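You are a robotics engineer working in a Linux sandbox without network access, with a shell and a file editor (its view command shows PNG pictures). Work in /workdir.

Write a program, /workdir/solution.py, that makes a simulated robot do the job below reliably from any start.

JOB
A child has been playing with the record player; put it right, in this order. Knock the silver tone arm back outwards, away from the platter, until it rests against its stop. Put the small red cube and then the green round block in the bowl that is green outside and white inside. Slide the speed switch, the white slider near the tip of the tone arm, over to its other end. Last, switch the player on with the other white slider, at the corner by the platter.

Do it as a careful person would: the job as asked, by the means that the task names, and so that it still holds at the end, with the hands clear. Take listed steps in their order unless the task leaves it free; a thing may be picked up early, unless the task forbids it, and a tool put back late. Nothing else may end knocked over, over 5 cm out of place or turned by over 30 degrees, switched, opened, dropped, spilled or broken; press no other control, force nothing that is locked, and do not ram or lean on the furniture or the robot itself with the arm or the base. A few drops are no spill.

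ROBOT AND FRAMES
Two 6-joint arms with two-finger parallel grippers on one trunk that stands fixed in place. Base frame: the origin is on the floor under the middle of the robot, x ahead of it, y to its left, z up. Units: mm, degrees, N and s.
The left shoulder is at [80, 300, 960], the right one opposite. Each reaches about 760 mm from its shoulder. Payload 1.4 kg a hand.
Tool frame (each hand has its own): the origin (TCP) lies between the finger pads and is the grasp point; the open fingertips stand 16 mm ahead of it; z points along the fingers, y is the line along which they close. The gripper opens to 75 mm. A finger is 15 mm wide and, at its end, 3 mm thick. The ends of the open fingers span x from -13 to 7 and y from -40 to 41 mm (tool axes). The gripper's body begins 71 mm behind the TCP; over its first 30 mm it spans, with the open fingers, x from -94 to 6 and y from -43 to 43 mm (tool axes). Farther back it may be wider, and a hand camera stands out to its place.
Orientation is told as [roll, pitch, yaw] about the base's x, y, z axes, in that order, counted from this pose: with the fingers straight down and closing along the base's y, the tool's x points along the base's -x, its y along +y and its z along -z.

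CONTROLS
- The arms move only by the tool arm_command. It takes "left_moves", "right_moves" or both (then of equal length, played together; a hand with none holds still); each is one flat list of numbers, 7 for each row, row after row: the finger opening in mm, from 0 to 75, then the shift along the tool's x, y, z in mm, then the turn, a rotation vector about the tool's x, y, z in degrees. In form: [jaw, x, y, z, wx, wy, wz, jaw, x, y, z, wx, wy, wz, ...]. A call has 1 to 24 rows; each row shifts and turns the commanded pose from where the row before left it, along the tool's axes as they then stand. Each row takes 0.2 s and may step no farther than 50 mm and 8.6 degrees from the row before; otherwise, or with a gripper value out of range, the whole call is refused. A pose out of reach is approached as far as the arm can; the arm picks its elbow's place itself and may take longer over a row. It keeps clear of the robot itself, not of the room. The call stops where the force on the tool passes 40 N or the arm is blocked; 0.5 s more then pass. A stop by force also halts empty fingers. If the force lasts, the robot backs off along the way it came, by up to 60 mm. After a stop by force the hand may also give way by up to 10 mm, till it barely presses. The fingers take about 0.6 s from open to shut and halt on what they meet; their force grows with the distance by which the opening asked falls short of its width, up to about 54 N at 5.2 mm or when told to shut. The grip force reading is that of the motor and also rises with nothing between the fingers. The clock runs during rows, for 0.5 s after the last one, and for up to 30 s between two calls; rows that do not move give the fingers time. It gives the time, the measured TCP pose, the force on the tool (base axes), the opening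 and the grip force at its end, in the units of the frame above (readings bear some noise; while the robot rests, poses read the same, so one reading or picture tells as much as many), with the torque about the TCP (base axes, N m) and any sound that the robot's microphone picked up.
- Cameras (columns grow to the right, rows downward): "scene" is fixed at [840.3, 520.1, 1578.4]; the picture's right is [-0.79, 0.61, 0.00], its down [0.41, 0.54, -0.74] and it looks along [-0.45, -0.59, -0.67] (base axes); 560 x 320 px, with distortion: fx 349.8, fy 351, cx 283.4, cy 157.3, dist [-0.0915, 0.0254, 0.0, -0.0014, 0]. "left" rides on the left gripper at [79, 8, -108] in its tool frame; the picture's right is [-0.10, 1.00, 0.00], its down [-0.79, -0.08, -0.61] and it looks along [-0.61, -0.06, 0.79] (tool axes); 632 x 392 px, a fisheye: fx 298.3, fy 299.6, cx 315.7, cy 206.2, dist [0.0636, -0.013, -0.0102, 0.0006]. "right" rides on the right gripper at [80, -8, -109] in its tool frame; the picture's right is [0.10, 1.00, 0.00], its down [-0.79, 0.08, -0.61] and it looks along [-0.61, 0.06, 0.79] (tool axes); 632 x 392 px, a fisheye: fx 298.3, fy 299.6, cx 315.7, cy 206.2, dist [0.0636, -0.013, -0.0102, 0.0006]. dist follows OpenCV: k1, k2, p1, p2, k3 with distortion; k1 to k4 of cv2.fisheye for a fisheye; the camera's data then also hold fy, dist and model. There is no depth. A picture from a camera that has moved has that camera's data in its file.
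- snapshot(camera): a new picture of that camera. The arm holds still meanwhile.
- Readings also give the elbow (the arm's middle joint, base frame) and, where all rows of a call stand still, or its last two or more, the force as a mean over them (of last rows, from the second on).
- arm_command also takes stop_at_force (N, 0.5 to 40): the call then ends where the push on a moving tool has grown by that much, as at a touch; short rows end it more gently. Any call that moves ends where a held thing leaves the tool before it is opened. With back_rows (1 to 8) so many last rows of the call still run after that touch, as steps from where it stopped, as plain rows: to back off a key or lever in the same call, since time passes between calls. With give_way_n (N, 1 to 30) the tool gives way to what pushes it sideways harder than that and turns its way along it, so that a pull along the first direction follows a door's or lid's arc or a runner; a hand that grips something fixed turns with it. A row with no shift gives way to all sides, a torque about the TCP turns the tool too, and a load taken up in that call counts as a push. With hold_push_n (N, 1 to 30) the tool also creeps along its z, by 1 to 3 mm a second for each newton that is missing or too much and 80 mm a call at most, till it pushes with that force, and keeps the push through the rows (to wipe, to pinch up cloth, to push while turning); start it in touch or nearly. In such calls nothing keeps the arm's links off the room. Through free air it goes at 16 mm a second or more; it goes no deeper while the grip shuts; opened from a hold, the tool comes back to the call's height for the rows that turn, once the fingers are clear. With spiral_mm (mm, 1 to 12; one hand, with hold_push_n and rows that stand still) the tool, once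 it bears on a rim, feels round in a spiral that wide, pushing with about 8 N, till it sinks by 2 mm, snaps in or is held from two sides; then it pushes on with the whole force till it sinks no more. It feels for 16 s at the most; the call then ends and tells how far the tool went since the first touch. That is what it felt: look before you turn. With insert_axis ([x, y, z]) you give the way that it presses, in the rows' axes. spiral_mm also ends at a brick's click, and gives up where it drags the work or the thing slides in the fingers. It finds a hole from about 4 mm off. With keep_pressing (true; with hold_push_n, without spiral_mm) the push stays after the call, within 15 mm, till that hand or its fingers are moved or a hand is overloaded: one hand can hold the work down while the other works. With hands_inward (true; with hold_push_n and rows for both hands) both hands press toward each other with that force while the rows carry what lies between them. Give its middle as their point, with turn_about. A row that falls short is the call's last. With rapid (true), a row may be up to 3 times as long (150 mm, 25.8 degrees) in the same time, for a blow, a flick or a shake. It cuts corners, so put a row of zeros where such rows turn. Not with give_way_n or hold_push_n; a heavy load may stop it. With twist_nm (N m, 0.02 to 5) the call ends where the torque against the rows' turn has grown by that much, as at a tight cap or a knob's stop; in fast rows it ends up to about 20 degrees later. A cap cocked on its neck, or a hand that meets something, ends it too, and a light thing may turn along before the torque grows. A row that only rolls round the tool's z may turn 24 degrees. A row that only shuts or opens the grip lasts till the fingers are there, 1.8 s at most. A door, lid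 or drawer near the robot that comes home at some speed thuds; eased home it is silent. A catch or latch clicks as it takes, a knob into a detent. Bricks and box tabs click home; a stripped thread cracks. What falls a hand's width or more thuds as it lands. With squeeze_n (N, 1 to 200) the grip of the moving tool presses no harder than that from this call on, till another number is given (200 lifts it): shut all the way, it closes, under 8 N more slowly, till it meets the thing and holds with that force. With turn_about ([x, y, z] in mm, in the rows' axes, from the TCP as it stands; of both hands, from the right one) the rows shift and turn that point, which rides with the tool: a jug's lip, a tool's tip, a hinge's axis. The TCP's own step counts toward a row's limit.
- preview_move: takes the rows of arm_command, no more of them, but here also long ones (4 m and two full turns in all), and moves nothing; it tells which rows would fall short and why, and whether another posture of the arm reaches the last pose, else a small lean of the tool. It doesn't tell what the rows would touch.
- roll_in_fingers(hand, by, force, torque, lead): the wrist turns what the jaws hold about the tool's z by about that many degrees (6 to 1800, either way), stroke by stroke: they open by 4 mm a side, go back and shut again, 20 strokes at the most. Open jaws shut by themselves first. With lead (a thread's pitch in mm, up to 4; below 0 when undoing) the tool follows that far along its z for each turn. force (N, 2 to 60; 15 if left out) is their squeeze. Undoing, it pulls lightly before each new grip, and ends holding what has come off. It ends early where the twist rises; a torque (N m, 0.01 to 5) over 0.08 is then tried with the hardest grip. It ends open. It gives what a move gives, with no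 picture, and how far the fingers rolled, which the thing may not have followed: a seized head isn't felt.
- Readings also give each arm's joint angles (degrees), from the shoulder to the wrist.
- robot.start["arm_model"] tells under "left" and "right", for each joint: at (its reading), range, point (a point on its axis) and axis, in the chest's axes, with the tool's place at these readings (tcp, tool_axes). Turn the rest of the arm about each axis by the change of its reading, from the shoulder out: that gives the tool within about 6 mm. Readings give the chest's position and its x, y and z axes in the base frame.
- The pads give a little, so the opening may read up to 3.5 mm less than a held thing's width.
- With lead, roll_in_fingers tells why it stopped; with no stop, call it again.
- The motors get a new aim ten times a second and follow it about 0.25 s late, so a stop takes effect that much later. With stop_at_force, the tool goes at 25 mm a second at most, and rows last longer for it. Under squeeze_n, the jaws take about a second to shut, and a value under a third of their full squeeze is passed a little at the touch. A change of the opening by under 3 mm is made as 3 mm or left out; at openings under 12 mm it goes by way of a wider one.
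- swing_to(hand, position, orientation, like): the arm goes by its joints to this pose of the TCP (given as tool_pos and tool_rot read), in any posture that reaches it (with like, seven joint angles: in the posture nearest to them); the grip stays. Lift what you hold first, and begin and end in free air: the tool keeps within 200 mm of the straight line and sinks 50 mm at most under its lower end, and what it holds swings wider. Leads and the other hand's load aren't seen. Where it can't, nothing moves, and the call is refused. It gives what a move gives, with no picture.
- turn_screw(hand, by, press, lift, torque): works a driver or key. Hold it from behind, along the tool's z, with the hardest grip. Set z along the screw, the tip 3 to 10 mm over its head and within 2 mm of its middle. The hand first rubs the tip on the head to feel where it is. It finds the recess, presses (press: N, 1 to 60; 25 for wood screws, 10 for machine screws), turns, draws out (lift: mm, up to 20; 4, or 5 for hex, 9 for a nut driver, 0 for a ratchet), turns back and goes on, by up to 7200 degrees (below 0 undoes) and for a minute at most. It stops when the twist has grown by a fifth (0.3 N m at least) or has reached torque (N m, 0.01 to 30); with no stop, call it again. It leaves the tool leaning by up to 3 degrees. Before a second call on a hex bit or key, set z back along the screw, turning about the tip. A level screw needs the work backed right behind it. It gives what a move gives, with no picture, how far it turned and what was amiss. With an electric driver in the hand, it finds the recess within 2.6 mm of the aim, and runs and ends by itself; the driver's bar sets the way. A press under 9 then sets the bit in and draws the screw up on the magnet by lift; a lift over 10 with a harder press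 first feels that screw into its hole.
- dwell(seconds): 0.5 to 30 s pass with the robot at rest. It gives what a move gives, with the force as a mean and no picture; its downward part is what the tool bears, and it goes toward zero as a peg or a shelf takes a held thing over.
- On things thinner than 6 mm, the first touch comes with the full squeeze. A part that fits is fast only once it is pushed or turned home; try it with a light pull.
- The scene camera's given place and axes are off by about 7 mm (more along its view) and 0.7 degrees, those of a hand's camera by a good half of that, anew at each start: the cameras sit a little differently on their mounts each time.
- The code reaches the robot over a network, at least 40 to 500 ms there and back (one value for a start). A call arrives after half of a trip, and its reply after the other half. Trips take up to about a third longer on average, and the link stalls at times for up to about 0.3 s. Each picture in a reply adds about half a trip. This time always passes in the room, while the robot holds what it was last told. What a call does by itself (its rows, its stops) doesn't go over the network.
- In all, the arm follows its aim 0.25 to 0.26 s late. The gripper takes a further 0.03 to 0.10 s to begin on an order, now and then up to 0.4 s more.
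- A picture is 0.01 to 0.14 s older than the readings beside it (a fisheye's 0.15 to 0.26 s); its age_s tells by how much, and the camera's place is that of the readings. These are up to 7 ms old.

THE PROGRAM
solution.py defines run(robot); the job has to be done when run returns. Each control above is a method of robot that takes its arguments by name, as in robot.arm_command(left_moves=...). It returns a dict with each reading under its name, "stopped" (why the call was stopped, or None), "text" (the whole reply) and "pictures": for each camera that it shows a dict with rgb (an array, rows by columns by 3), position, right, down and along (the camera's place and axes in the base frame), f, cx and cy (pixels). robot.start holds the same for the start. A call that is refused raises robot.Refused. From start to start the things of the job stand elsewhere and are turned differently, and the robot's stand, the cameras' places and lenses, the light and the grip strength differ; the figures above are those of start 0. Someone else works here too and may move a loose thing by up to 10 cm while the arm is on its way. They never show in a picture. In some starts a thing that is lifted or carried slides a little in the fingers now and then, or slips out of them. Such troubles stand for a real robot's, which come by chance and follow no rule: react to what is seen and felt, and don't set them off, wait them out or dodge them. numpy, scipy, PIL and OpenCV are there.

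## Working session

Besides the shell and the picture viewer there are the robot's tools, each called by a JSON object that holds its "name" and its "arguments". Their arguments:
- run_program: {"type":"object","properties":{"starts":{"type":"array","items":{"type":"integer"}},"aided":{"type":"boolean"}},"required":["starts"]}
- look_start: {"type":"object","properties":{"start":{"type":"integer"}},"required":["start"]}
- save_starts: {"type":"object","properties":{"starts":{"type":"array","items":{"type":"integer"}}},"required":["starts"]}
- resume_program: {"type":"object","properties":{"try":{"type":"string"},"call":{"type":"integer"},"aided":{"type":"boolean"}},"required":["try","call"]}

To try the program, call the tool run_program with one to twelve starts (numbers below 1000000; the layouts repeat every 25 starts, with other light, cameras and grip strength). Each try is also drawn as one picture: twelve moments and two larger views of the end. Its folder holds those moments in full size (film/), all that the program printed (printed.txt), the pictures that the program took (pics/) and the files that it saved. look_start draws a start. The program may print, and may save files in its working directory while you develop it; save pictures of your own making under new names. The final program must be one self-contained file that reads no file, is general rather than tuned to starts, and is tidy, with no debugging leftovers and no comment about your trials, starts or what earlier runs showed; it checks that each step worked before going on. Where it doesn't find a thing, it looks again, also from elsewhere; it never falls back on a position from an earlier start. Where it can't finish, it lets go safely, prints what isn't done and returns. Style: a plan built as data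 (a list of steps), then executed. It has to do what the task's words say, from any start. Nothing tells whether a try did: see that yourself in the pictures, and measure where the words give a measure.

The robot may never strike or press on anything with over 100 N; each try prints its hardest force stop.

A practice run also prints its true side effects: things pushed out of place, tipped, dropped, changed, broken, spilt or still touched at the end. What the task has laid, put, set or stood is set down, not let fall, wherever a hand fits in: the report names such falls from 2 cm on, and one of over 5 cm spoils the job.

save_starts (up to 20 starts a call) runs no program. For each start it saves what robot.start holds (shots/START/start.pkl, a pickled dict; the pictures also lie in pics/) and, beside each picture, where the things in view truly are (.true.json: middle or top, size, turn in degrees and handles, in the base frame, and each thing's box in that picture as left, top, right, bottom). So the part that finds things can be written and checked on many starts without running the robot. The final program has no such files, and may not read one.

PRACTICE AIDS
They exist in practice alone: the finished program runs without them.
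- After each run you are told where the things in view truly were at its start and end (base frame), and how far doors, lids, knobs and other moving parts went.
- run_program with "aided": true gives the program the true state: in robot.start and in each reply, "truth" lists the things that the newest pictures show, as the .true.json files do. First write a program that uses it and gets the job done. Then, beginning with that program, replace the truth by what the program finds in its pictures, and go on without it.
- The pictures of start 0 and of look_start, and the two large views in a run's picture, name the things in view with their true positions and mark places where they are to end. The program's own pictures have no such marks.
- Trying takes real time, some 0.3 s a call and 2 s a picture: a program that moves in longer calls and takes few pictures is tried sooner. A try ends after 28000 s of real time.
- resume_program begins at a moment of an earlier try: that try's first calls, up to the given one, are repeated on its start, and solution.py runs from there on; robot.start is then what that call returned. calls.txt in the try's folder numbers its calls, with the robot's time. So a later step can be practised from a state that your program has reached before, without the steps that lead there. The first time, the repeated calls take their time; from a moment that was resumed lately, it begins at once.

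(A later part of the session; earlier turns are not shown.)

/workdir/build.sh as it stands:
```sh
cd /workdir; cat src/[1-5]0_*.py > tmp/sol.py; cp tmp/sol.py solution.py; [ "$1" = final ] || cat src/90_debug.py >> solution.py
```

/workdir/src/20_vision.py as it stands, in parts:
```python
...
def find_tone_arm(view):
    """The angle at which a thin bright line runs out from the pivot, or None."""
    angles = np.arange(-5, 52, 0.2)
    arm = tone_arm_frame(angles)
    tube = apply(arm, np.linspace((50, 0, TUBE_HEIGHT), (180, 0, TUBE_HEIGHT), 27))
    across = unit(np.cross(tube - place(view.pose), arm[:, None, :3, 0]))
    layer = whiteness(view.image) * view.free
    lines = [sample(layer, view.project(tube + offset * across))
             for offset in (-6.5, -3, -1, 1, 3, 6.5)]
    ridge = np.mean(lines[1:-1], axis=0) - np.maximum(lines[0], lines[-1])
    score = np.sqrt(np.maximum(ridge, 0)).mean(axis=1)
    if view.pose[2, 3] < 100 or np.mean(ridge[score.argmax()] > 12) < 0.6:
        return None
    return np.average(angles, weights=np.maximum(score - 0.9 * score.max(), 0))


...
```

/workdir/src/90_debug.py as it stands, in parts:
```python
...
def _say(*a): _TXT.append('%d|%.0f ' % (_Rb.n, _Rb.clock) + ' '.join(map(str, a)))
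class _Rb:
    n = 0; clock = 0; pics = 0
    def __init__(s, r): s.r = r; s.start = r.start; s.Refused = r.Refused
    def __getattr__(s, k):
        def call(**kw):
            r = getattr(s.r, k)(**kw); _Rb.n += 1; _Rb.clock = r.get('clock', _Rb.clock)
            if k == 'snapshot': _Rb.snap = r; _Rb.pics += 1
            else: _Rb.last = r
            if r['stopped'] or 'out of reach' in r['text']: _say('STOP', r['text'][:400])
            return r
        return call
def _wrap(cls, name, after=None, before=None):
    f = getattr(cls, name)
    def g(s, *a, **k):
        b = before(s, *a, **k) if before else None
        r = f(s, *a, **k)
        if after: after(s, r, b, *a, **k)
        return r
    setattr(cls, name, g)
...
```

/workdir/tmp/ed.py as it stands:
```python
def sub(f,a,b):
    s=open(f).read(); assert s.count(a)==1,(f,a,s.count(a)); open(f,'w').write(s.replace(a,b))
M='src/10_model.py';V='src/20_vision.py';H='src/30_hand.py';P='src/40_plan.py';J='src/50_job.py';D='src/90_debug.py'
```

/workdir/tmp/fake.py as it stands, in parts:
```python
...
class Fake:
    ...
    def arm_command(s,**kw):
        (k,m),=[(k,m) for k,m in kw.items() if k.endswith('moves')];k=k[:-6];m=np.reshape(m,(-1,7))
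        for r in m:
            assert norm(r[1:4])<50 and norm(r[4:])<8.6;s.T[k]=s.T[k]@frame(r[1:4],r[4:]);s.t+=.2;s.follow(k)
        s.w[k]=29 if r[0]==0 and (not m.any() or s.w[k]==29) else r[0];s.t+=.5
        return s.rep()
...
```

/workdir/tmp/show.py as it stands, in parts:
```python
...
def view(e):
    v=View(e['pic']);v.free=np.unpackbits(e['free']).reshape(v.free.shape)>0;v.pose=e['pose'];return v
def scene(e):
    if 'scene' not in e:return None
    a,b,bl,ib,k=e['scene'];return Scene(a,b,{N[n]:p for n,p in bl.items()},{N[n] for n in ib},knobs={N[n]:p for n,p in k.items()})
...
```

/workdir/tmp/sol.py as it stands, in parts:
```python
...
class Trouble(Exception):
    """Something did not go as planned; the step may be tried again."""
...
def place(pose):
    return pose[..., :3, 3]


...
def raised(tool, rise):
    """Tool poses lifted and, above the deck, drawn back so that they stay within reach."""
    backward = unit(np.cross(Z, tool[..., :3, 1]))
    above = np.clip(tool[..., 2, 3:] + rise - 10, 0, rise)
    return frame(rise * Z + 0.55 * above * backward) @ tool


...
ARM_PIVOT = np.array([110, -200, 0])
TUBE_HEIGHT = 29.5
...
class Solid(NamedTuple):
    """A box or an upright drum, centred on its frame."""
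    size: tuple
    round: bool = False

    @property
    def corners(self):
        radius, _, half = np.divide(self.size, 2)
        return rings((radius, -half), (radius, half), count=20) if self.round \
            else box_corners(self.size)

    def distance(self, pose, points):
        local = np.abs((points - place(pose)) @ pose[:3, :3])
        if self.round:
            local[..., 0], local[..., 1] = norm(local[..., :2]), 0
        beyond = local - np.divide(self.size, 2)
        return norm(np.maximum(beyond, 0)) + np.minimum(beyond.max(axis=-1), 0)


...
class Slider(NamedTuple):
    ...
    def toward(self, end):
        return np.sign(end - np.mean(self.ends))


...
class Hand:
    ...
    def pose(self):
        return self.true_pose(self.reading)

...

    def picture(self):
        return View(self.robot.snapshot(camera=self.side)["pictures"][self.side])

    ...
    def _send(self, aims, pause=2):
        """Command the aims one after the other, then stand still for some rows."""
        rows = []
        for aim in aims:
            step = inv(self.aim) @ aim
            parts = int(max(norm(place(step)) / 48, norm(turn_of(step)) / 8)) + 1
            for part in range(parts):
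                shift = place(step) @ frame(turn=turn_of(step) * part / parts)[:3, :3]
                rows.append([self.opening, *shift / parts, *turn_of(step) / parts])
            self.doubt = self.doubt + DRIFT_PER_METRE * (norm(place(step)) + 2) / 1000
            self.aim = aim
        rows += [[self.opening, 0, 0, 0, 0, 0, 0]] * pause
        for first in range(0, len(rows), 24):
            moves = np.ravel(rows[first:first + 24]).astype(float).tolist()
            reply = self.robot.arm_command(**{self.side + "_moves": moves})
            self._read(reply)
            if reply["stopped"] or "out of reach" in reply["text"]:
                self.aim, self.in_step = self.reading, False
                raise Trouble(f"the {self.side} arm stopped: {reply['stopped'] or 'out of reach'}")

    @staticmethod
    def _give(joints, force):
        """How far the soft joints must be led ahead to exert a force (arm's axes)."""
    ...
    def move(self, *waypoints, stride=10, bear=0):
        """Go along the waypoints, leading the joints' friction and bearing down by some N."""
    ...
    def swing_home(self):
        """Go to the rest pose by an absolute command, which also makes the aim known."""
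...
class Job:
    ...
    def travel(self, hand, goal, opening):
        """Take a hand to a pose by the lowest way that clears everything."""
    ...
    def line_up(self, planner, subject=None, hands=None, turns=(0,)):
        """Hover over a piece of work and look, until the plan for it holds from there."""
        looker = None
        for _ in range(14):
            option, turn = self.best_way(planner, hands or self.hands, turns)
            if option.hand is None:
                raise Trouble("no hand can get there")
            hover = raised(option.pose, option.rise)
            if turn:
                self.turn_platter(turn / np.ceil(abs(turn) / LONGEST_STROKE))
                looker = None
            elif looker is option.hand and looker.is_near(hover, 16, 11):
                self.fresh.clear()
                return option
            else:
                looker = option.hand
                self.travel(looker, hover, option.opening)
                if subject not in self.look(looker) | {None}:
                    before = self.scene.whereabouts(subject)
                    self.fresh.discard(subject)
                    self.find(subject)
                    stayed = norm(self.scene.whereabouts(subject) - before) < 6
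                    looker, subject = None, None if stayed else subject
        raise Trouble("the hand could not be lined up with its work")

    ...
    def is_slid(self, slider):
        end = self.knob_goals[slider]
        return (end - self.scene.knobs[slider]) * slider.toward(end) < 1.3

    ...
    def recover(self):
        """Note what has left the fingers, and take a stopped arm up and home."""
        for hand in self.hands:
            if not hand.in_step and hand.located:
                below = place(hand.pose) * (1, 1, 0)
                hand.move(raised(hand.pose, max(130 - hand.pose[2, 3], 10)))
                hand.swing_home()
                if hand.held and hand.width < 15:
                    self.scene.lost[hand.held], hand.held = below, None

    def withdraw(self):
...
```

```bash
cd /workdir && python3 - <<'E'
import sys;sys.path.insert(0,'tmp')
from ed import *
sub(V,'''    angles = np.arange(-5, 52, 0.2)
''','''    _, aside, height = place(view.pose) - ARM_PIVOT - TUBE_HEIGHT * Z
    if height < max(70, abs(aside) / 1.5):
        return None
    angles = np.arange(-5, 52, 0.2)
''')
sub(V,'if view.pose[2, 3] < 100 or np.mean(ridge','if np.mean(ridge')
sub(J,'* slider.toward(end) < 1.3','* slider.toward(end) < 1.6')
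sub(J,'self.travel(looker, hover, option.opening)','self.travel(looker, raised(hover, 40 * looker.parked), option.opening)')
E
sh build.sh; python3 tmp/fake.py 2 | cut -c1-100
```

```text
== 2 calls 90 looks 24 clock 235 cpu 18
tone_arm_push 4.2 l[-68,-102,34]h-30 t52 | grasp 8.6 turn -90 r[-87,-39,36]h46 t52 | platter_stroke 
```

{"name": "run_program", "arguments": {"starts": [10,11,12,13,14,15]}}

```text
start 10: the program ran to its end; ended at 286 s after 104 calls; force stops 0; side effects: none; picture: runs/011_start10/film.png
truly, at the start (base frame, mm): record player tone arm middle [701.0, -98.0, 906.0], turned to 22.0 degrees (shut 0.0, open 47.0); cube block middle [670.0, 114.0, 907.0], turned 100.0 degrees; cereal bowl middle [502.0, -264.0, 841.0], turned -88.0 degrees; round block middle [593.0, 45.0, 922.0], turned 15.0 degrees; record player speed switch middle [522.0, -67.0, 881.0], slid to 16.0 (shut 0.0, open 16.0); record player power switch middle [532.0, 219.0, 881.0], slid to 0.0 (shut 0.0, open 16.0); cassette recorder record button middle [545.0, -442.0, 865.0], slid to -0.0 (shut 0.0, open 3.0); cassette recorder rewind button middle [544.0, -472.0, 865.0], slid to -0.0 (shut 0.0, open 3.0); cassette recorder play button middle [543.0, -502.0, 865.0], slid to -0.0 (shut 0.0, open 3.0); cassette recorder stop button middle [542.0, -532.0, 865.0], slid to -0.0 (shut 0.0, open 3.0); cassette recorder eject button middle [541.0, -562.0, 865.0], slid to -0.0 (shut 0.0, open 3.0); cassette recorder middle [648.0, -505.0, 835.0], turned -92.0 degrees; sideboard tape top drawer middle [625.0, -401.0, 669.0], slid to 0.0 (shut 0.0, open 350.0); cassette recorder lid middle [663.0, -506.0, 866.0], turned to 0.4 degrees (shut 0.0,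 open 95.0); record player platter middle [667.0, 75.0, 885.0], turned to -0.0 degrees (shut 0.0, open 360.0); vinyl record middle [765.0, -299.0, 808.0], turned -62.0 degrees
truly, at the end (base frame, mm): record player tone arm middle [695.0, -127.0, 906.0], turned to 0.0 degrees (shut 0.0, open 47.0); cube block middle [515.0, -263.0, 830.0], turned 109.0 degrees; cereal bowl middle [502.0, -264.0, 841.0], turned -88.0 degrees; round block middle [483.0, -266.0, 849.0], turned 44.0 degrees; record player speed switch middle [523.0, -51.0, 881.0], slid to 0.0 (shut 0.0, open 16.0); record player power switch middle [531.0, 203.0, 881.0], slid to 16.0 (shut 0.0, open 16.0); cassette recorder record button middle [545.0, -442.0, 865.0], slid to -0.0 (shut 0.0, open 3.0); cassette recorder rewind button middle [544.0, -472.0, 865.0], slid to -0.0 (shut 0.0, open 3.0); cassette recorder play button middle [543.0, -502.0, 865.0], slid to -0.0 (shut 0.0, open 3.0); cassette recorder stop button middle [542.0, -532.0, 865.0], slid to -0.0 (shut 0.0, open 3.0); cassette recorder eject button middle [541.0, -562.0, 865.0], slid to -0.0 (shut 0.0, open 3.0); cassette recorder lid middle [663.0, -506.0, 866.0], turned to 0.4 degrees (shut 0.0, open 95.0); record player platter middle [667.0, 75.0, 885.0], turned to 2793.7 degrees (shut 0.0, open 360.0); cassette recorder middle [648.0, -505.0, 835.0], turned -92.0 degrees; vinyl record middle [765.0, -299.0, 808.0], turned -62.0 degrees; record player middle [666.0, 35.0, 852.0], turned -92.0 degrees
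truly, parts that move: record player tone arm turns from 0 (shut) to 47 (open) degrees: 22 at the start, -0 to 22 on the way, 0 at the end; record player speed switch slides from 0 (shut) to 16 (open) mm: 16 at the start, -0 to 16 on the way, 0 at the end; record player power switch slides from 0 (shut) to 16 (open) mm: 0 at the start, 0 to 16 on the way, 16 at the end; cassette recorder record button slides from 0 (shut) to 3 (open) mm: -0 at the start, -0 to -0 on the way, -0 at the end; cassette recorder rewind button slides from 0 (shut) to 3 (open) mm: -0 at the start, -0 to -0 on the way, -0 at the end; cassette recorder play button slides from 0 (shut) to 3 (open) mm: -0 at the start, -0 to -0 on the way, -0 at the end; cassette recorder stop button slides from 0 (shut) to 3 (open) mm: -0 at the start, -0 to -0 on the way, -0 at the end; cassette recorder eject button slides from 0 (shut) to 3 (open) mm: -0 at the start, -0 to -0 on the way, -0 at the end
104 pics 24 cpu 31

start 11: the program ran to its end; ended at 291 s after 98 calls; force stops 0; side effects: none; picture: runs/011_start11/film.png
truly, at the start (base frame, mm): record player tone arm middle [719.0, -102.0, 896.0], turned to 22.0 degrees (shut 0.0, open 47.0); cube block middle [772.0, 20.0, 897.0], turned -1.0 degrees; cereal bowl middle [550.0, -269.0, 831.0], turned 6.0 degrees; round block middle [700.0, -6.0, 912.0], turned -56.0 degrees; record player speed switch middle [542.0, -59.0, 871.0], slid to 16.0 (shut 0.0, open 16.0); record player power switch middle [570.0, 225.0, 871.0], slid to 0.0 (shut 0.0, open 16.0); cassette recorder record button middle [541.0, -435.0, 855.0], slid to -0.0 (shut 0.0, open 3.0); cassette recorder rewind button middle [538.0, -465.0, 855.0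], slid to -0.0 (shut 0.0, open 3.0); cassette recorder play button middle [535.0, -495.0, 855.0], slid to -0.0 (shut 0.0, open 3.0); cassette recorder stop button middle [532.0, -524.0, 855.0], slid to -0.0 (shut 0.0, open 3.0); cassette recorder eject button middle [529.0, -554.0, 855.0], slid to -0.0 (shut 0.0, open 3.0); cassette recorder middle [639.0, -505.0, 825.0], turned -96.0 degrees; cassette recorder lid middle [653.0, -506.0, 856.0], turned to 0.4 degrees (shut 0.0, open 95.0); sideboard tape top drawer middle [623.0, -400.0, 659.0], slid to 0.0 (shut 0.0, open 350.0); record player platter middle [696.0, 72.0, 875.0], turned to -0.0 degrees (shut 0.0, open 360.0); vinyl record middle [769.0, -306.0, 798.0], turned -66.0 degrees
truly, at the end (base frame, mm): record player tone arm middle [711.0, -130.0, 896.0], turned to 0.0 degrees (shut 0.0, open 47.0); cube block middle [567.0, -267.0, 820.0], turned -100.0 degrees; cereal bowl middle [552.0, -269.0, 831.0], turned 6.0 degrees; round block middle [538.0, -260.0, 837.0], turned -148.0 degrees; record player speed switch middle [544.0, -43.0, 871.0], slid to 0.0 (shut 0.0, open 16.0); record player power switch middle [568.0, 210.0, 871.0], slid to 16.0 (shut 0.0, open 16.0); cassette recorder record button middle [541.0, -435.0, 855.0], slid to -0.0 (shut 0.0, open 3.0); cassette recorder rewind button middle [538.0, -465.0, 855.0], slid to -0.0 (shut 0.0, open 3.0); cassette recorder play button middle [535.0, -495.0, 855.0], slid to -0.0 (shut 0.0, open 3.0); cassette recorder stop button middle [532.0, -524.0, 855.0], slid to -0.0 (shut 0.0, open 3.0); cassette recorder eject button middle [529.0, -554.0, 855.0], slid to -0.0 (shut 0.0, open 3.0); cassette recorder lid middle [653.0, -506.0, 856.0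], turned to 0.4 degrees (shut 0.0, open 95.0); cassette recorder middle [639.0, -505.0, 825.0], turned -96.0 degrees; record player platter middle [696.0, 72.0, 875.0], turned to 3100.5 degrees (shut 0.0, open 360.0); vinyl record middle [769.0, -306.0, 798.0], turned -66.0 degrees; record player middle [692.0, 33.0, 842.0], turned -96.0 degrees
truly, parts that move: record player tone arm turns from 0 (shut) to 47 (open) degrees: 22 at the start, 0 to 22 on the way, 0 at the end; record player speed switch slides from 0 (shut) to 16 (open) mm: 16 at the start, -0 to 16 on the way, 0 at the end; record player power switch slides from 0 (shut) to 16 (open) mm: 0 at the start, 0 to 16 on the way, 16 at the end; cassette recorder record button slides from 0 (shut) to 3 (open) mm: -0 at the start, -0 to -0 on the way, -0 at the end; cassette recorder rewind button slides from 0 (shut) to 3 (open) mm: -0 at the start, -0 to -0 on the way, -0 at the end; cassette recorder play button slides from 0 (shut) to 3 (open) mm: -0 at the start, -0 to -0 on the way, -0 at the end; cassette recorder stop button slides from 0 (shut) to 3 (open) mm: -0 at the start, -0 to -0 on the way, -0 at the end; cassette recorder eject button slides from 0 (shut) to 3 (open) mm: -0 at the start, -0 to -0 on the way, -0 at the end
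98 pics 21 cpu 24

start 12: the program ran to its end; ended at 398 s after 140 calls; force stops 0; side effects: none; picture: runs/011_start12/film.png
truly, at the start (base frame, mm): record player tone arm middle [737.0, -17.0, 907.0], turned to 22.0 degrees (shut 0.0, open 47.0); cube block middle [627.0, 71.0, 909.0], turned 81.0 degrees; cereal bowl middle [600.0, -207.0, 843.0], turned 12.0 degrees; round block middle [751.0, 173.0, 924.0], turned 132.0 degrees; record player speed switch middle [556.0, 0.0, 883.0], slid to 16.0 (shut 0.0, open 16.0); record player power switch middle [542.0, 285.0, 883.0], slid to 0.0 (shut 0.0, open 16.0); cassette recorder record button middle [609.0, -372.0, 867.0], slid to -0.0 (shut 0.0, open 3.0); cassette recorder rewind button middle [611.0, -402.0, 867.0], slid to -0.0 (shut 0.0, open 3.0); cassette recorder play button middle [612.0, -432.0, 867.0], slid to -0.0 (shut 0.0, open 3.0); cassette recorder stop button middle [614.0, -462.0, 867.0], slid to -0.0 (shut 0.0, open 3.0); cassette recorder eject button middle [615.0, -492.0, 867.0], slid to -0.0 (shut 0.0, open 3.0); record player platter middle [688.0, 152.0, 886.0], turned to -0.0 degrees (shut 0.0, open 360.0); cassette recorder middle [717.0, -427.0, 836.0], turned -87.0 degrees; record player middle [690.0, 112.0, 854.0], turned -87.0 degrees; cassette recorder lid middle [731.0, -426.0, 867.0], turned to 0.4 degrees (shut 0.0, open 95.0); sideboard tape top drawer middle [685.0, -326.0, 670.0], slid to 0.0 (shut 0.0, open 350.0)
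truly, at the end (base frame, mm): record player tone arm middle [733.0, -46.0, 907.0], turned to 0.0 degrees (shut 0.0, open 47.0); cube block middle [616.0, -205.0, 833.0], turned 8.0 degrees; cereal bowl middle [601.0, -208.0, 843.0], turned 14.0 degrees; round block middle [585.0, -211.0, 847.0], turned 119.0 degrees; record player speed switch middle [555.0, 16.0, 883.0], slid to 0.0 (shut 0.0, open 16.0); record player power switch middle [542.0, 269.0, 883.0], slid to 16.0 (shut 0.0, open 16.0); cassette recorder record button middle [609.0, -372.0, 867.0], slid to -0.0 (shut 0.0, open 3.0); cassette recorder rewind button middle [611.0, -402.0, 867.0], slid to -0.0 (shut 0.0, open 3.0); cassette recorder play button middle [612.0, -432.0, 867.0], slid to -0.0 (shut 0.0, open 3.0); cassette recorder stop button middle [614.0, -462.0, 867.0], slid to -0.0 (shut 0.0, open 3.0); cassette recorder eject button middle [615.0, -492.0, 867.0], slid to -0.0 (shut 0.0, open 3.0); record player platter middle [688.0, 152.0, 886.0], turned to 2951.8 degrees (shut 0.0, open 360.0); cassette recorder lid middle [731.0, -426.0, 867.0], turned to 0.4 degrees (shut 0.0, open 95.0); record player middle [690.0, 112.0, 854.0], turned -87.0 degrees; cassette recorder middle [717.0, -427.0, 836.0], turned -87.0 degrees; cassette middle [586.0, -609.0, 813.0], turned -82.0 degrees
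truly, parts that move: record player tone arm turns from 0 (shut) to 47 (open) degrees: 22 at the start, -0 to 22 on the way, 0 at the end; record player speed switch slides from 0 (shut) to 16 (open) mm: 16 at the start, -0 to 16 on the way, 0 at the end; record player power switch slides from 0 (shut) to 16 (open) mm: 0 at the start, 0 to 16 on the way, 16 at the end; cassette recorder record button slides from 0 (shut) to 3 (open) mm: -0 at the start, -0 to -0 on the way, -0 at the end; cassette recorder rewind button slides from 0 (shut) to 3 (open) mm: -0 at the start, -0 to -0 on the way, -0 at the end; cassette recorder play button slides from 0 (shut) to 3 (open) mm: -0 at the start, -0 to -0 on the way, -0 at the end; cassette recorder stop button slides from 0 (shut) to 3 (open) mm: -0 at the start, -0 to -0 on the way, -0 at the end; cassette recorder eject button slides from 0 (shut) to 3 (open) mm: -0 at the start, -0 to -0 on the way, -0 at the end
140 pics 32 cpu 44

start 13: the program ran to its end; ended at 267 s after 108 calls; force stops 0; side effects: none; picture: runs/011_start13/film.png
truly, at the start (base frame, mm): record player tone arm middle [707.0, -90.0, 907.0], turned to 22.0 degrees (shut 0.0, open 47.0); cube block middle [656.0, -14.0, 909.0], turned 156.0 degrees; cereal bowl middle [543.0, -287.0, 843.0], turned 16.0 degrees; round block middle [644.0, 134.0, 924.0], turned -22.0 degrees; record player speed switch middle [526.0, -73.0, 883.0], slid to 16.0 (shut 0.0, open 16.0); record player power switch middle [512.0, 213.0, 883.0], slid to 0.0 (shut 0.0, open 16.0); cassette recorder record button middle [579.0, -445.0, 867.0], slid to -0.0 (shut 0.0, open 3.0); cassette recorder rewind button middle [580.0, -475.0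, 867.0], slid to -0.0 (shut 0.0, open 3.0); cassette recorder play button middle [581.0, -505.0, 867.0], slid to -0.0 (shut 0.0, open 3.0); cassette recorder stop button middle [583.0, -535.0, 867.0], slid to -0.0 (shut 0.0, open 3.0); cassette recorder eject button middle [584.0, -565.0, 867.0], slid to -0.0 (shut 0.0, open 3.0); record player platter middle [659.0, 80.0, 886.0], turned to -0.0 degrees (shut 0.0, open 360.0); sideboard tape top drawer middle [655.0, -398.0, 670.0], slid to 0.0 (shut 0.0, open 350.0); cassette recorder middle [686.0, -500.0, 836.0], turned -87.0 degrees; cassette recorder lid middle [701.0, -499.0, 867.0], turned to 0.4 degrees (shut 0.0, open 95.0); record player middle [661.0, 40.0, 854.0], turned -87.0 degrees
truly, at the end (base frame, mm): record player tone arm middle [703.0, -119.0, 907.0], turned to 0.0 degrees (shut 0.0, open 47.0); cube block middle [558.0, -289.0, 832.0], turned 90.0 degrees; cereal bowl middle [545.0, -287.0, 843.0], turned 17.0 degrees; round block middle [528.0, -287.0, 848.0], turned -98.0 degrees; record player speed switch middle [525.0, -57.0, 883.0], slid to 0.0 (shut 0.0, open 16.0); record player power switch middle [513.0, 197.0, 883.0], slid to 16.0 (shut 0.0, open 16.0); cassette recorder record button middle [579.0, -445.0, 867.0], slid to -0.0 (shut 0.0, open 3.0); cassette recorder rewind button middle [580.0, -475.0, 867.0], slid to -0.0 (shut 0.0, open 3.0); cassette recorder play button middle [581.0, -505.0, 867.0], slid to -0.0 (shut 0.0, open 3.0); cassette recorder stop button middle [583.0, -535.0, 867.0], slid to -0.0 (shut 0.0, open 3.0); record player platter middle [659.0, 80.0, 886.0], turned to 2614.3 degrees (shut 0.0, open 360.0); cassette recorder eject button middle [584.0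, -565.0, 867.0], slid to -0.0 (shut 0.0, open 3.0); cassette recorder lid middle [701.0, -499.0, 867.0], turned to 0.4 degrees (shut 0.0, open 95.0); cassette recorder middle [686.0, -500.0, 836.0], turned -87.0 degrees; record player middle [661.0, 40.0, 854.0], turned -87.0 degrees; vinyl record middle [786.0, -285.0, 810.0], turned -57.0 degrees
truly, parts that move: record player tone arm turns from 0 (shut) to 47 (open) degrees: 22 at the start, -0 to 22 on the way, 0 at the end; record player speed switch slides from 0 (shut) to 16 (open) mm: 16 at the start, -0 to 16 on the way, 0 at the end; record player power switch slides from 0 (shut) to 16 (open) mm: 0 at the start, 0 to 16 on the way, 16 at the end; cassette recorder record button slides from 0 (shut) to 3 (open) mm: -0 at the start, -0 to -0 on the way, -0 at the end; cassette recorder rewind button slides from 0 (shut) to 3 (open) mm: -0 at the start, -0 to -0 on the way, -0 at the end; cassette recorder play button slides from 0 (shut) to 3 (open) mm: -0 at the start, -0 to -0 on the way, -0 at the end; cassette recorder stop button slides from 0 (shut) to 3 (open) mm: -0 at the start, -0 to -0 on the way, -0 at the end; cassette recorder eject button slides from 0 (shut) to 3 (open) mm: -0 at the start, -0 to -0 on the way, -0 at the end
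108 pics 25 cpu 31

start 14: the program ran to its end; ended at 356 s after 138 calls; force stops 0; side effects: none; picture: runs/011_start14/film.png
truly, at the start (base frame, mm): record player tone arm middle [751.0, -48.0, 895.0], turned to 22.0 degrees (shut 0.0, open 47.0); cube block middle [700.0, 169.0, 897.0], turned -115.0 degrees; cereal bowl middle [594.0, -255.0, 831.0], turned 96.0 degrees; round block middle [625.0, 155.0, 912.0], turned 81.0 degrees; record player speed switch middle [570.0, -40.0, 871.0], slid to 16.0 (shut 0.0, open 16.0); record player power switch middle [542.0, 244.0, 871.0], slid to 0.0 (shut 0.0, open 16.0); cassette recorder record button middle [642.0, -409.0, 855.0], slid to -0.0 (shut 0.0, open 3.0); cassette recorder rewind button middle [645.0, -439.0, 855.0], slid to -0.0 (shut 0.0, open 3.0); cassette recorder play button middle [648.0, -469.0, 855.0], slid to -0.0 (shut 0.0, open 3.0); cassette recorder stop button middle [651.0, -499.0, 855.0], slid to -0.0 (shut 0.0, open 3.0); cassette recorder eject button middle [654.0, -529.0, 855.0], slid to -0.0 (shut 0.0, open 3.0); record player platter middle [695.0, 119.0, 875.0], turned to -0.0 degrees (shut 0.0, open 360.0); record player middle [699.0, 79.0, 842.0], turned -84.0 degrees; cassette recorder middle [752.0, -458.0, 825.0], turned -84.0 degrees; sideboard tape top drawer middle [715.0, -359.0, 659.0], slid to 0.0 (shut 0.0, open 350.0); cassette recorder lid middle [766.0, -457.0, 856.0], turned to 0.4 degrees (shut 0.0, open 95.0)
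truly, at the end (base frame, mm): record player tone arm middle [749.0, -77.0, 895.0], turned to 0.0 degrees (shut 0.0, open 47.0); cube block middle [614.0, -254.0, 823.0], turned -84.0 degrees; cereal bowl middle [596.0, -255.0, 831.0], turned 96.0 degrees; round block middle [578.0, -257.0, 835.0], turned 134.0 degrees; record player speed switch middle [568.0, -25.0, 871.0], slid to 0.0 (shut 0.0, open 16.0); record player power switch middle [543.0, 228.0, 871.0], slid to 16.0 (shut 0.0, open 16.0); cassette recorder record button middle [642.0, -409.0, 855.0], slid to -0.0 (shut 0.0, open 3.0); cassette recorder rewind button middle [645.0, -439.0, 855.0], slid to -0.0 (shut 0.0, open 3.0); cassette recorder play button middle [648.0, -469.0, 855.0], slid to -0.0 (shut 0.0, open 3.0); cassette recorder stop button middle [651.0, -499.0, 855.0], slid to -0.0 (shut 0.0, open 3.0); record player platter middle [695.0, 119.0, 875.0], turned to 2660.4 degrees (shut 0.0, open 360.0); cassette recorder eject button middle [654.0, -529.0, 855.0], slid to -0.0 (shut 0.0, open 3.0); record player middle [699.0, 79.0, 842.0], turned -84.0 degrees; cassette recorder lid middle [766.0, -457.0, 856.0], turned to 0.4 degrees (shut 0.0, open 95.0); cassette recorder middle [752.0, -458.0, 825.0], turned -84.0 degrees
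truly, parts that move: record player tone arm turns from 0 (shut) to 47 (open) degrees: 22 at the start, -0 to 22 on the way, 0 at the end; record player speed switch slides from 0 (shut) to 16 (open) mm: 16 at the start, -0 to 16 on the way, 0 at the end; record player power switch slides from 0 (shut) to 16 (open) mm: 0 at the start, 0 to 16 on the way, 16 at the end; cassette recorder record button slides from 0 (shut) to 3 (open) mm: -0 at the start, -0 to -0 on the way, -0 at the end; cassette recorder rewind button slides from 0 (shut) to 3 (open) mm: -0 at the start, -0 to -0 on the way, -0 at the end; cassette recorder play button slides from 0 (shut) to 3 (open) mm: -0 at the start, -0 to -0 on the way, -0 at the end; cassette recorder stop button slides from 0 (shut) to 3 (open) mm: -0 at the start, -0 to -0 on the way, -0 at the end; cassette recorder eject button slides from 0 (shut) to 3 (open) mm: -0 at the start, -0 to -0 on the way, -0 at the end
138 pics 35 cpu 40

start 15: the program ran to its end; ended at 319 s after 112 calls; force stops 0; side effects: none; picture: runs/011_start15/film.png
truly, at the start (base frame, mm): record player tone arm middle [735.0, -198.0, 891.0], turned to 22.0 degrees (shut 0.0, open 47.0); cube block middle [788.0, -67.0, 893.0], turned 168.0 degrees; cereal bowl middle [545.0, -353.0, 827.0], turned 77.0 degrees; round block middle [707.0, 53.0, 908.0], turned 85.0 degrees; record player speed switch middle [559.0, -152.0, 866.0], slid to 16.0 (shut 0.0, open 16.0); record player power switch middle [592.0, 133.0, 866.0], slid to 0.0 (shut 0.0, open 16.0); cassette recorder record button middle [550.0, -527.0, 851.0], slid to -0.0 (shut 0.0, open 3.0); cassette recorder rewind button middle [547.0, -557.0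, 851.0], slid to -0.0 (shut 0.0, open 3.0); cassette recorder play button middle [543.0, -587.0, 851.0], slid to -0.0 (shut 0.0, open 3.0); cassette recorder stop button middle [540.0, -616.0, 851.0], slid to -0.0 (shut 0.0, open 3.0); cassette recorder eject button middle [536.0, -646.0, 851.0], slid to -0.0 (shut 0.0, open 3.0); sideboard tape top drawer middle [633.0, -494.0, 654.0], slid to 0.0 (shut 0.0, open 350.0); cassette recorder middle [648.0, -599.0, 820.0], turned -97.0 degrees; cassette recorder lid middle [662.0, -601.0, 851.0], turned to 0.4 degrees (shut 0.0, open 95.0); record player middle [710.0, -63.0, 838.0], turned -97.0 degrees; vinyl record middle [781.0, -403.0, 793.0], turned -67.0 degrees
truly, at the end (base frame, mm): record player tone arm middle [726.0, -226.0, 891.0], turned to 0.0 degrees (shut 0.0, open 47.0); cube block middle [561.0, -353.0, 816.0], turned -1.0 degrees; cereal bowl middle [545.0, -353.0, 827.0], turned 77.0 degrees; round block middle [527.0, -353.0, 832.0], turned -167.0 degrees; record player speed switch middle [561.0, -136.0, 866.0], slid to 0.0 (shut 0.0, open 16.0); record player power switch middle [590.0, 117.0, 866.0], slid to 16.0 (shut 0.0, open 16.0); cassette recorder record button middle [550.0, -527.0, 851.0], slid to -0.0 (shut 0.0, open 3.0); cassette recorder rewind button middle [547.0, -557.0, 851.0], slid to -0.0 (shut 0.0, open 3.0); cassette recorder play button middle [543.0, -587.0, 851.0], slid to -0.0 (shut 0.0, open 3.0); cassette recorder stop button middle [540.0, -616.0, 851.0], slid to -0.0 (shut 0.0, open 3.0); cassette recorder eject button middle [536.0, -646.0, 851.0], slid to -0.0 (shut 0.0, open 3.0); cassette recorder lid middle [662.0, -601.0, 851.0], turned to 0.4 degrees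 (shut 0.0, open 95.0); record player middle [710.0, -63.0, 838.0], turned -97.0 degrees; cassette recorder middle [648.0, -599.0, 820.0], turned -97.0 degrees; record player platter middle [715.0, -23.0, 870.0], turned to 3420.4 degrees (shut 0.0, open 360.0); vinyl record middle [781.0, -403.0, 793.0], turned -67.0 degrees
truly, parts that move: record player tone arm turns from 0 (shut) to 47 (open) degrees: 22 at the start, -0 to 22 on the way, 0 at the end; record player speed switch slides from 0 (shut) to 16 (open) mm: 16 at the start, -0 to 16 on the way, 0 at the end; record player power switch slides from 0 (shut) to 16 (open) mm: 0 at the start, 0 to 16 on the way, 16 at the end; cassette recorder record button slides from 0 (shut) to 3 (open) mm: -0 at the start, -0 to -0 on the way, -0 at the end; cassette recorder rewind button slides from 0 (shut) to 3 (open) mm: -0 at the start, -0 to -0 on the way, -0 at the end; cassette recorder play button slides from 0 (shut) to 3 (open) mm: -0 at the start, -0 to -0 on the way, -0 at the end; cassette recorder stop button slides from 0 (shut) to 3 (open) mm: -0 at the start, -0 to -0 on the way, -0 at the end; cassette recorder eject button slides from 0 (shut) to 3 (open) mm: -0 at the start, -0 to -0 on the way, -0 at the end
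112 pics 28 cpu 33
```

```bash
cd /workdir && mkdir -p keep && cp tmp/sol.py keep/v1.py && python3 tmp/sm.py runs/011*; grep -h ' grip ' runs/01[01]*/log.txt | sed 's/.*,\(.*\)\] level/\1/' | cut -d' ' -f1 | tr '\n' ' '
```

```text
011_start10 rep 1 w 29.1 29.1 28.6 push [2, 3, 2] #15:147/0.44 | 
011_start11 rep 5 w 29.1 28.8 push [1, 4, 3] #9:146/0.39 | 57grip[1.5,0.3,4.9]
011_start12 rep 2 w 29.1 29.1 28.1 28.7 push [1, 3, 2] | 
011_start13 rep 1 w 28.9 28.1 28.5 push [1, 2, 2] | 
011_start14 rep 0 w 29.4 29.4 28.4 28.4 push [1, 2, 3] | 
011_start15 rep 0 w 29.1 28.2 push [1, 2, 2] | 98|278    SCENE sees arm-0.9 gre[-147.6,-354.4,-31.3]y79 up0.98 IN red[-120.0,-350.0,-46.3]y76 up0.93 IN
2.3 0.4 -0.7 0.4 0.5 1.1 0.2 0.0 0.0 -0.5 0.0 -0.6 0.0 0.7 -0.9 1.5 0.0 0.6 0.9 0.8 0.2 1.4 0.3 2.0 0.4 0.0 4.9 1.1 1.5 0.9 0.7 0.5 1.0 0.9 0.8 0.0 0.5 1.3 2.5 2.0 
```

```bash
cd /workdir && awk -F'|' '$1>=93 && $1<=101' runs/011_start15/log.txt | sed 's/ F\[.*//' | cut -c1-140; echo; awk -F'|' '$1>=49 && $1<=64' runs/011_start11/log.txt | sed 's/ F\[.*\]//' | cut -c1-140
```

```text
93|270   move r [-167.2,-124.4,62.4]h0 t24 miss [-0.1,0.0,-3.4]
94|273   move r [-185.4,-148.2,146.2]h24 t24 miss [0.8,-0.2,2.0]
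95|273  look#22 r [-185.9,-147.2,148.4]h24 t24 d [-1.3,1.2,0.2] 0.3 234 0.75
95|273    sees arm-0.2 bowl[-129.9,-348.4,-2.9] red[-117.1,-344.4,-46.2]y89 up0.99 IN speed-130.4
95|273 >>> Done: slide the speed switch to its other end.
96|278   move r [-254.7,31.8,180.2]h45 t40 miss [1.7,2.0,1.8]
97|278  look#23 r [-251.7,31.4,181.1]h44 t40 d [1.3,-2.4,-0.8] 0.5 184 0.71
97|278    sees
98|278    SCENE sees arm-0.9 gre[-147.6,-354.4,-31.3]y79 up0.98 IN red[-120.0,-350.0,-46.3]y76 up0.93 IN
99|285   move r [-246.3,-313.0,198.1]h5 t45 miss [1.8,0.0,3.4]
100|289   move l [-205.0,138.6,156.6]h-11 t28 miss [-0.7,1.1,-0.8]
101|289  look#24 l [-207.8,139.4,157.2]h-11 t28 d [-2.0,-0.4,1.4] 0.8 222 0.76
101|289    sees bowl[-131.6,-347.9,-0.9] gre[-144.6,-355.8,-31.9]y88 up0.99 IN power140.4
101|289 plan plan_slide cost 3.1 turn 0 l[-144.0,138.4,16.8]h0 t28 0.1s

49|143  look#12 r [-88.6,-62.9,108.1]h37 t47 d [-2.2,-2.5,-0.6] 0.8 176 0.50
49|143    sees arm-0.1 gre[-63.6,-42.4,44.9]y0 up1.00 power140.6
49|143 plan plan_grasp cost 3.3 turn 0 r[-66.0,-44.2,60.9]h37 t48 0.1s
50|148   move r [-66.0,-44.2,60.9]h37 t48 miss [3.1,0.2,2.3] w54.1
51|154   move r [-66.0,-44.2,60.9]h37 t48 miss [-0.0,3.8,1.2] w54.1
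52|160   move r [-66.0,-44.2,60.9]h37 t48 miss [0.4,-2.0,1.8] w54.1
53|161   jaws 0 [-62.5,-43.7,64.3]h37 t49 w28.8
54|164   move r [-75.8,-53.6,94.3]h37 t49 miss [-1.7,0.5,-9.0] w28.6
54|164 plan plan_bowl_drop cost 12.7 turn 0 r[-137.4,-344.3,-8.0]h10 t49 0.6s
56|175   move r [-173.7,-350.5,77.0]h10 t49 miss [-2.8,0.0,-5.7] w29.0
57|175   grip [1.5,0.3,4.9] level 48
57|175  look#13 r [-172.1,-344.9,71.6]h10 t49 d [4.4,5.5,0.3] 0.8 162 0.65
57|175    sees bowl[-108.2,-351.3,-2.0] red[-97.7,-347.7,-47.1]y87 up1.00 IN speed-146.8
57|175 plan plan_bowl_drop cost 13.5 turn 0 r[-135.2,-343.7,-13.3]h9 t48 0.6s
59|184   move r [-135.2,-343.7,-3.3]h9 t48 miss [-1.9,0.9,-3.4] w28.8
61|192   move r [-135.2,-343.7,-3.3]h9 t48 miss [-2.7,-0.9,-3.1] w28.8
63|200   move r [-135.2,-343.7,-3.3]h9 t48 miss [-1.8,0.3,-3.0] w28.8
64|203   move r [-135.2,-343.7,-17.3]h9 t48 miss [4.6,0.9,4.6] w28.8
```

```bash
cd /workdir && python3 - <<'E'
import sys;sys.path.insert(0,'tmp')
from ed import *
sub(H,'''                raise Trouble(f"the {self.side} arm stopped: {reply['stopped'] or 'out of reach'}")
''','''                raise Trouble(f"the {self.side} arm stopped: {reply['stopped'] or 'out of reach'}")
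        if self.has_lost_hold:
            raise Trouble(f"the {self.held.name} has slipped out of the fingers")
''')
sub(H,'''    def picture(self):''','''    @property
    def has_lost_hold(self):
        return self.held is not None and self.width < 15

    def picture(self):''')
sub(J,'''            if not hand.in_step and hand.located:
                below = place(hand.pose) * (1, 1, 0)
                hand.move(raised(hand.pose, max(130 - hand.pose[2, 3], 10)))
                hand.swing_home()
                if hand.held and hand.width < 15:
                    self.scene.lost[hand.held], hand.held = below, None
''','''            if hand.has_lost_hold:
                self.scene.lost[hand.held], hand.held = place(hand.pose) * (1, 1, 0), None
            if not hand.in_step and hand.located:
                hand.move(raised(hand.pose, max(130 - hand.pose[2, 3], 10)))
                hand.swing_home()
''')
sub(D,'''            r = getattr(s.r, k)(**kw);''','''            r = _fault(s.r, k, kw) or getattr(s.r, k)(**kw);''')
sub(D,'''class _Rb:''','''def _fault(r, k, kw): return None
class _Rb:''')
open('src/95_slip.py','w').write('''
_J = []; _done = set(); _rng = []
_wrap(Job, '__init__', lambda j, r, b, rb: (_J.append(j), _rng.append(np.random.default_rng(int(rb.start['pictures']['scene']['rgb'].astype(int).sum())))))
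def _fault(r, k, kw):
    if k != 'arm_command': return
    (key, m), = kw.items(); h = [h for h in _J[0].hands if h.side == key[:-6]][0]; m = np.reshape(m, (-1, 7))
    if not h.held or h.held in _done or len(m) < 12 or _rng[0].random() > 0.5: return
    n = _rng[0].integers(4, len(m)); _done.add(h.held)
    r.arm_command(**{key: m[:n].ravel().tolist()})
    rep = r.arm_command(**{key: [40., 0, 0, 0, 0, 0, 0] * 4 + [0.] * 7 * 4})
    rep['stopped'] = 'injected slip'; return rep
''')
E
cat > build.sh <<'E'
cd /workdir; cat src/[1-5]0_*.py > tmp/sol.py; cp tmp/sol.py solution.py; [ "$1" = final ] || cat src/90_debug.py $@ >> solution.py
E
sh build.sh src/95_slip.py; python3 -c "import solution"
```

```text
(no output)
```

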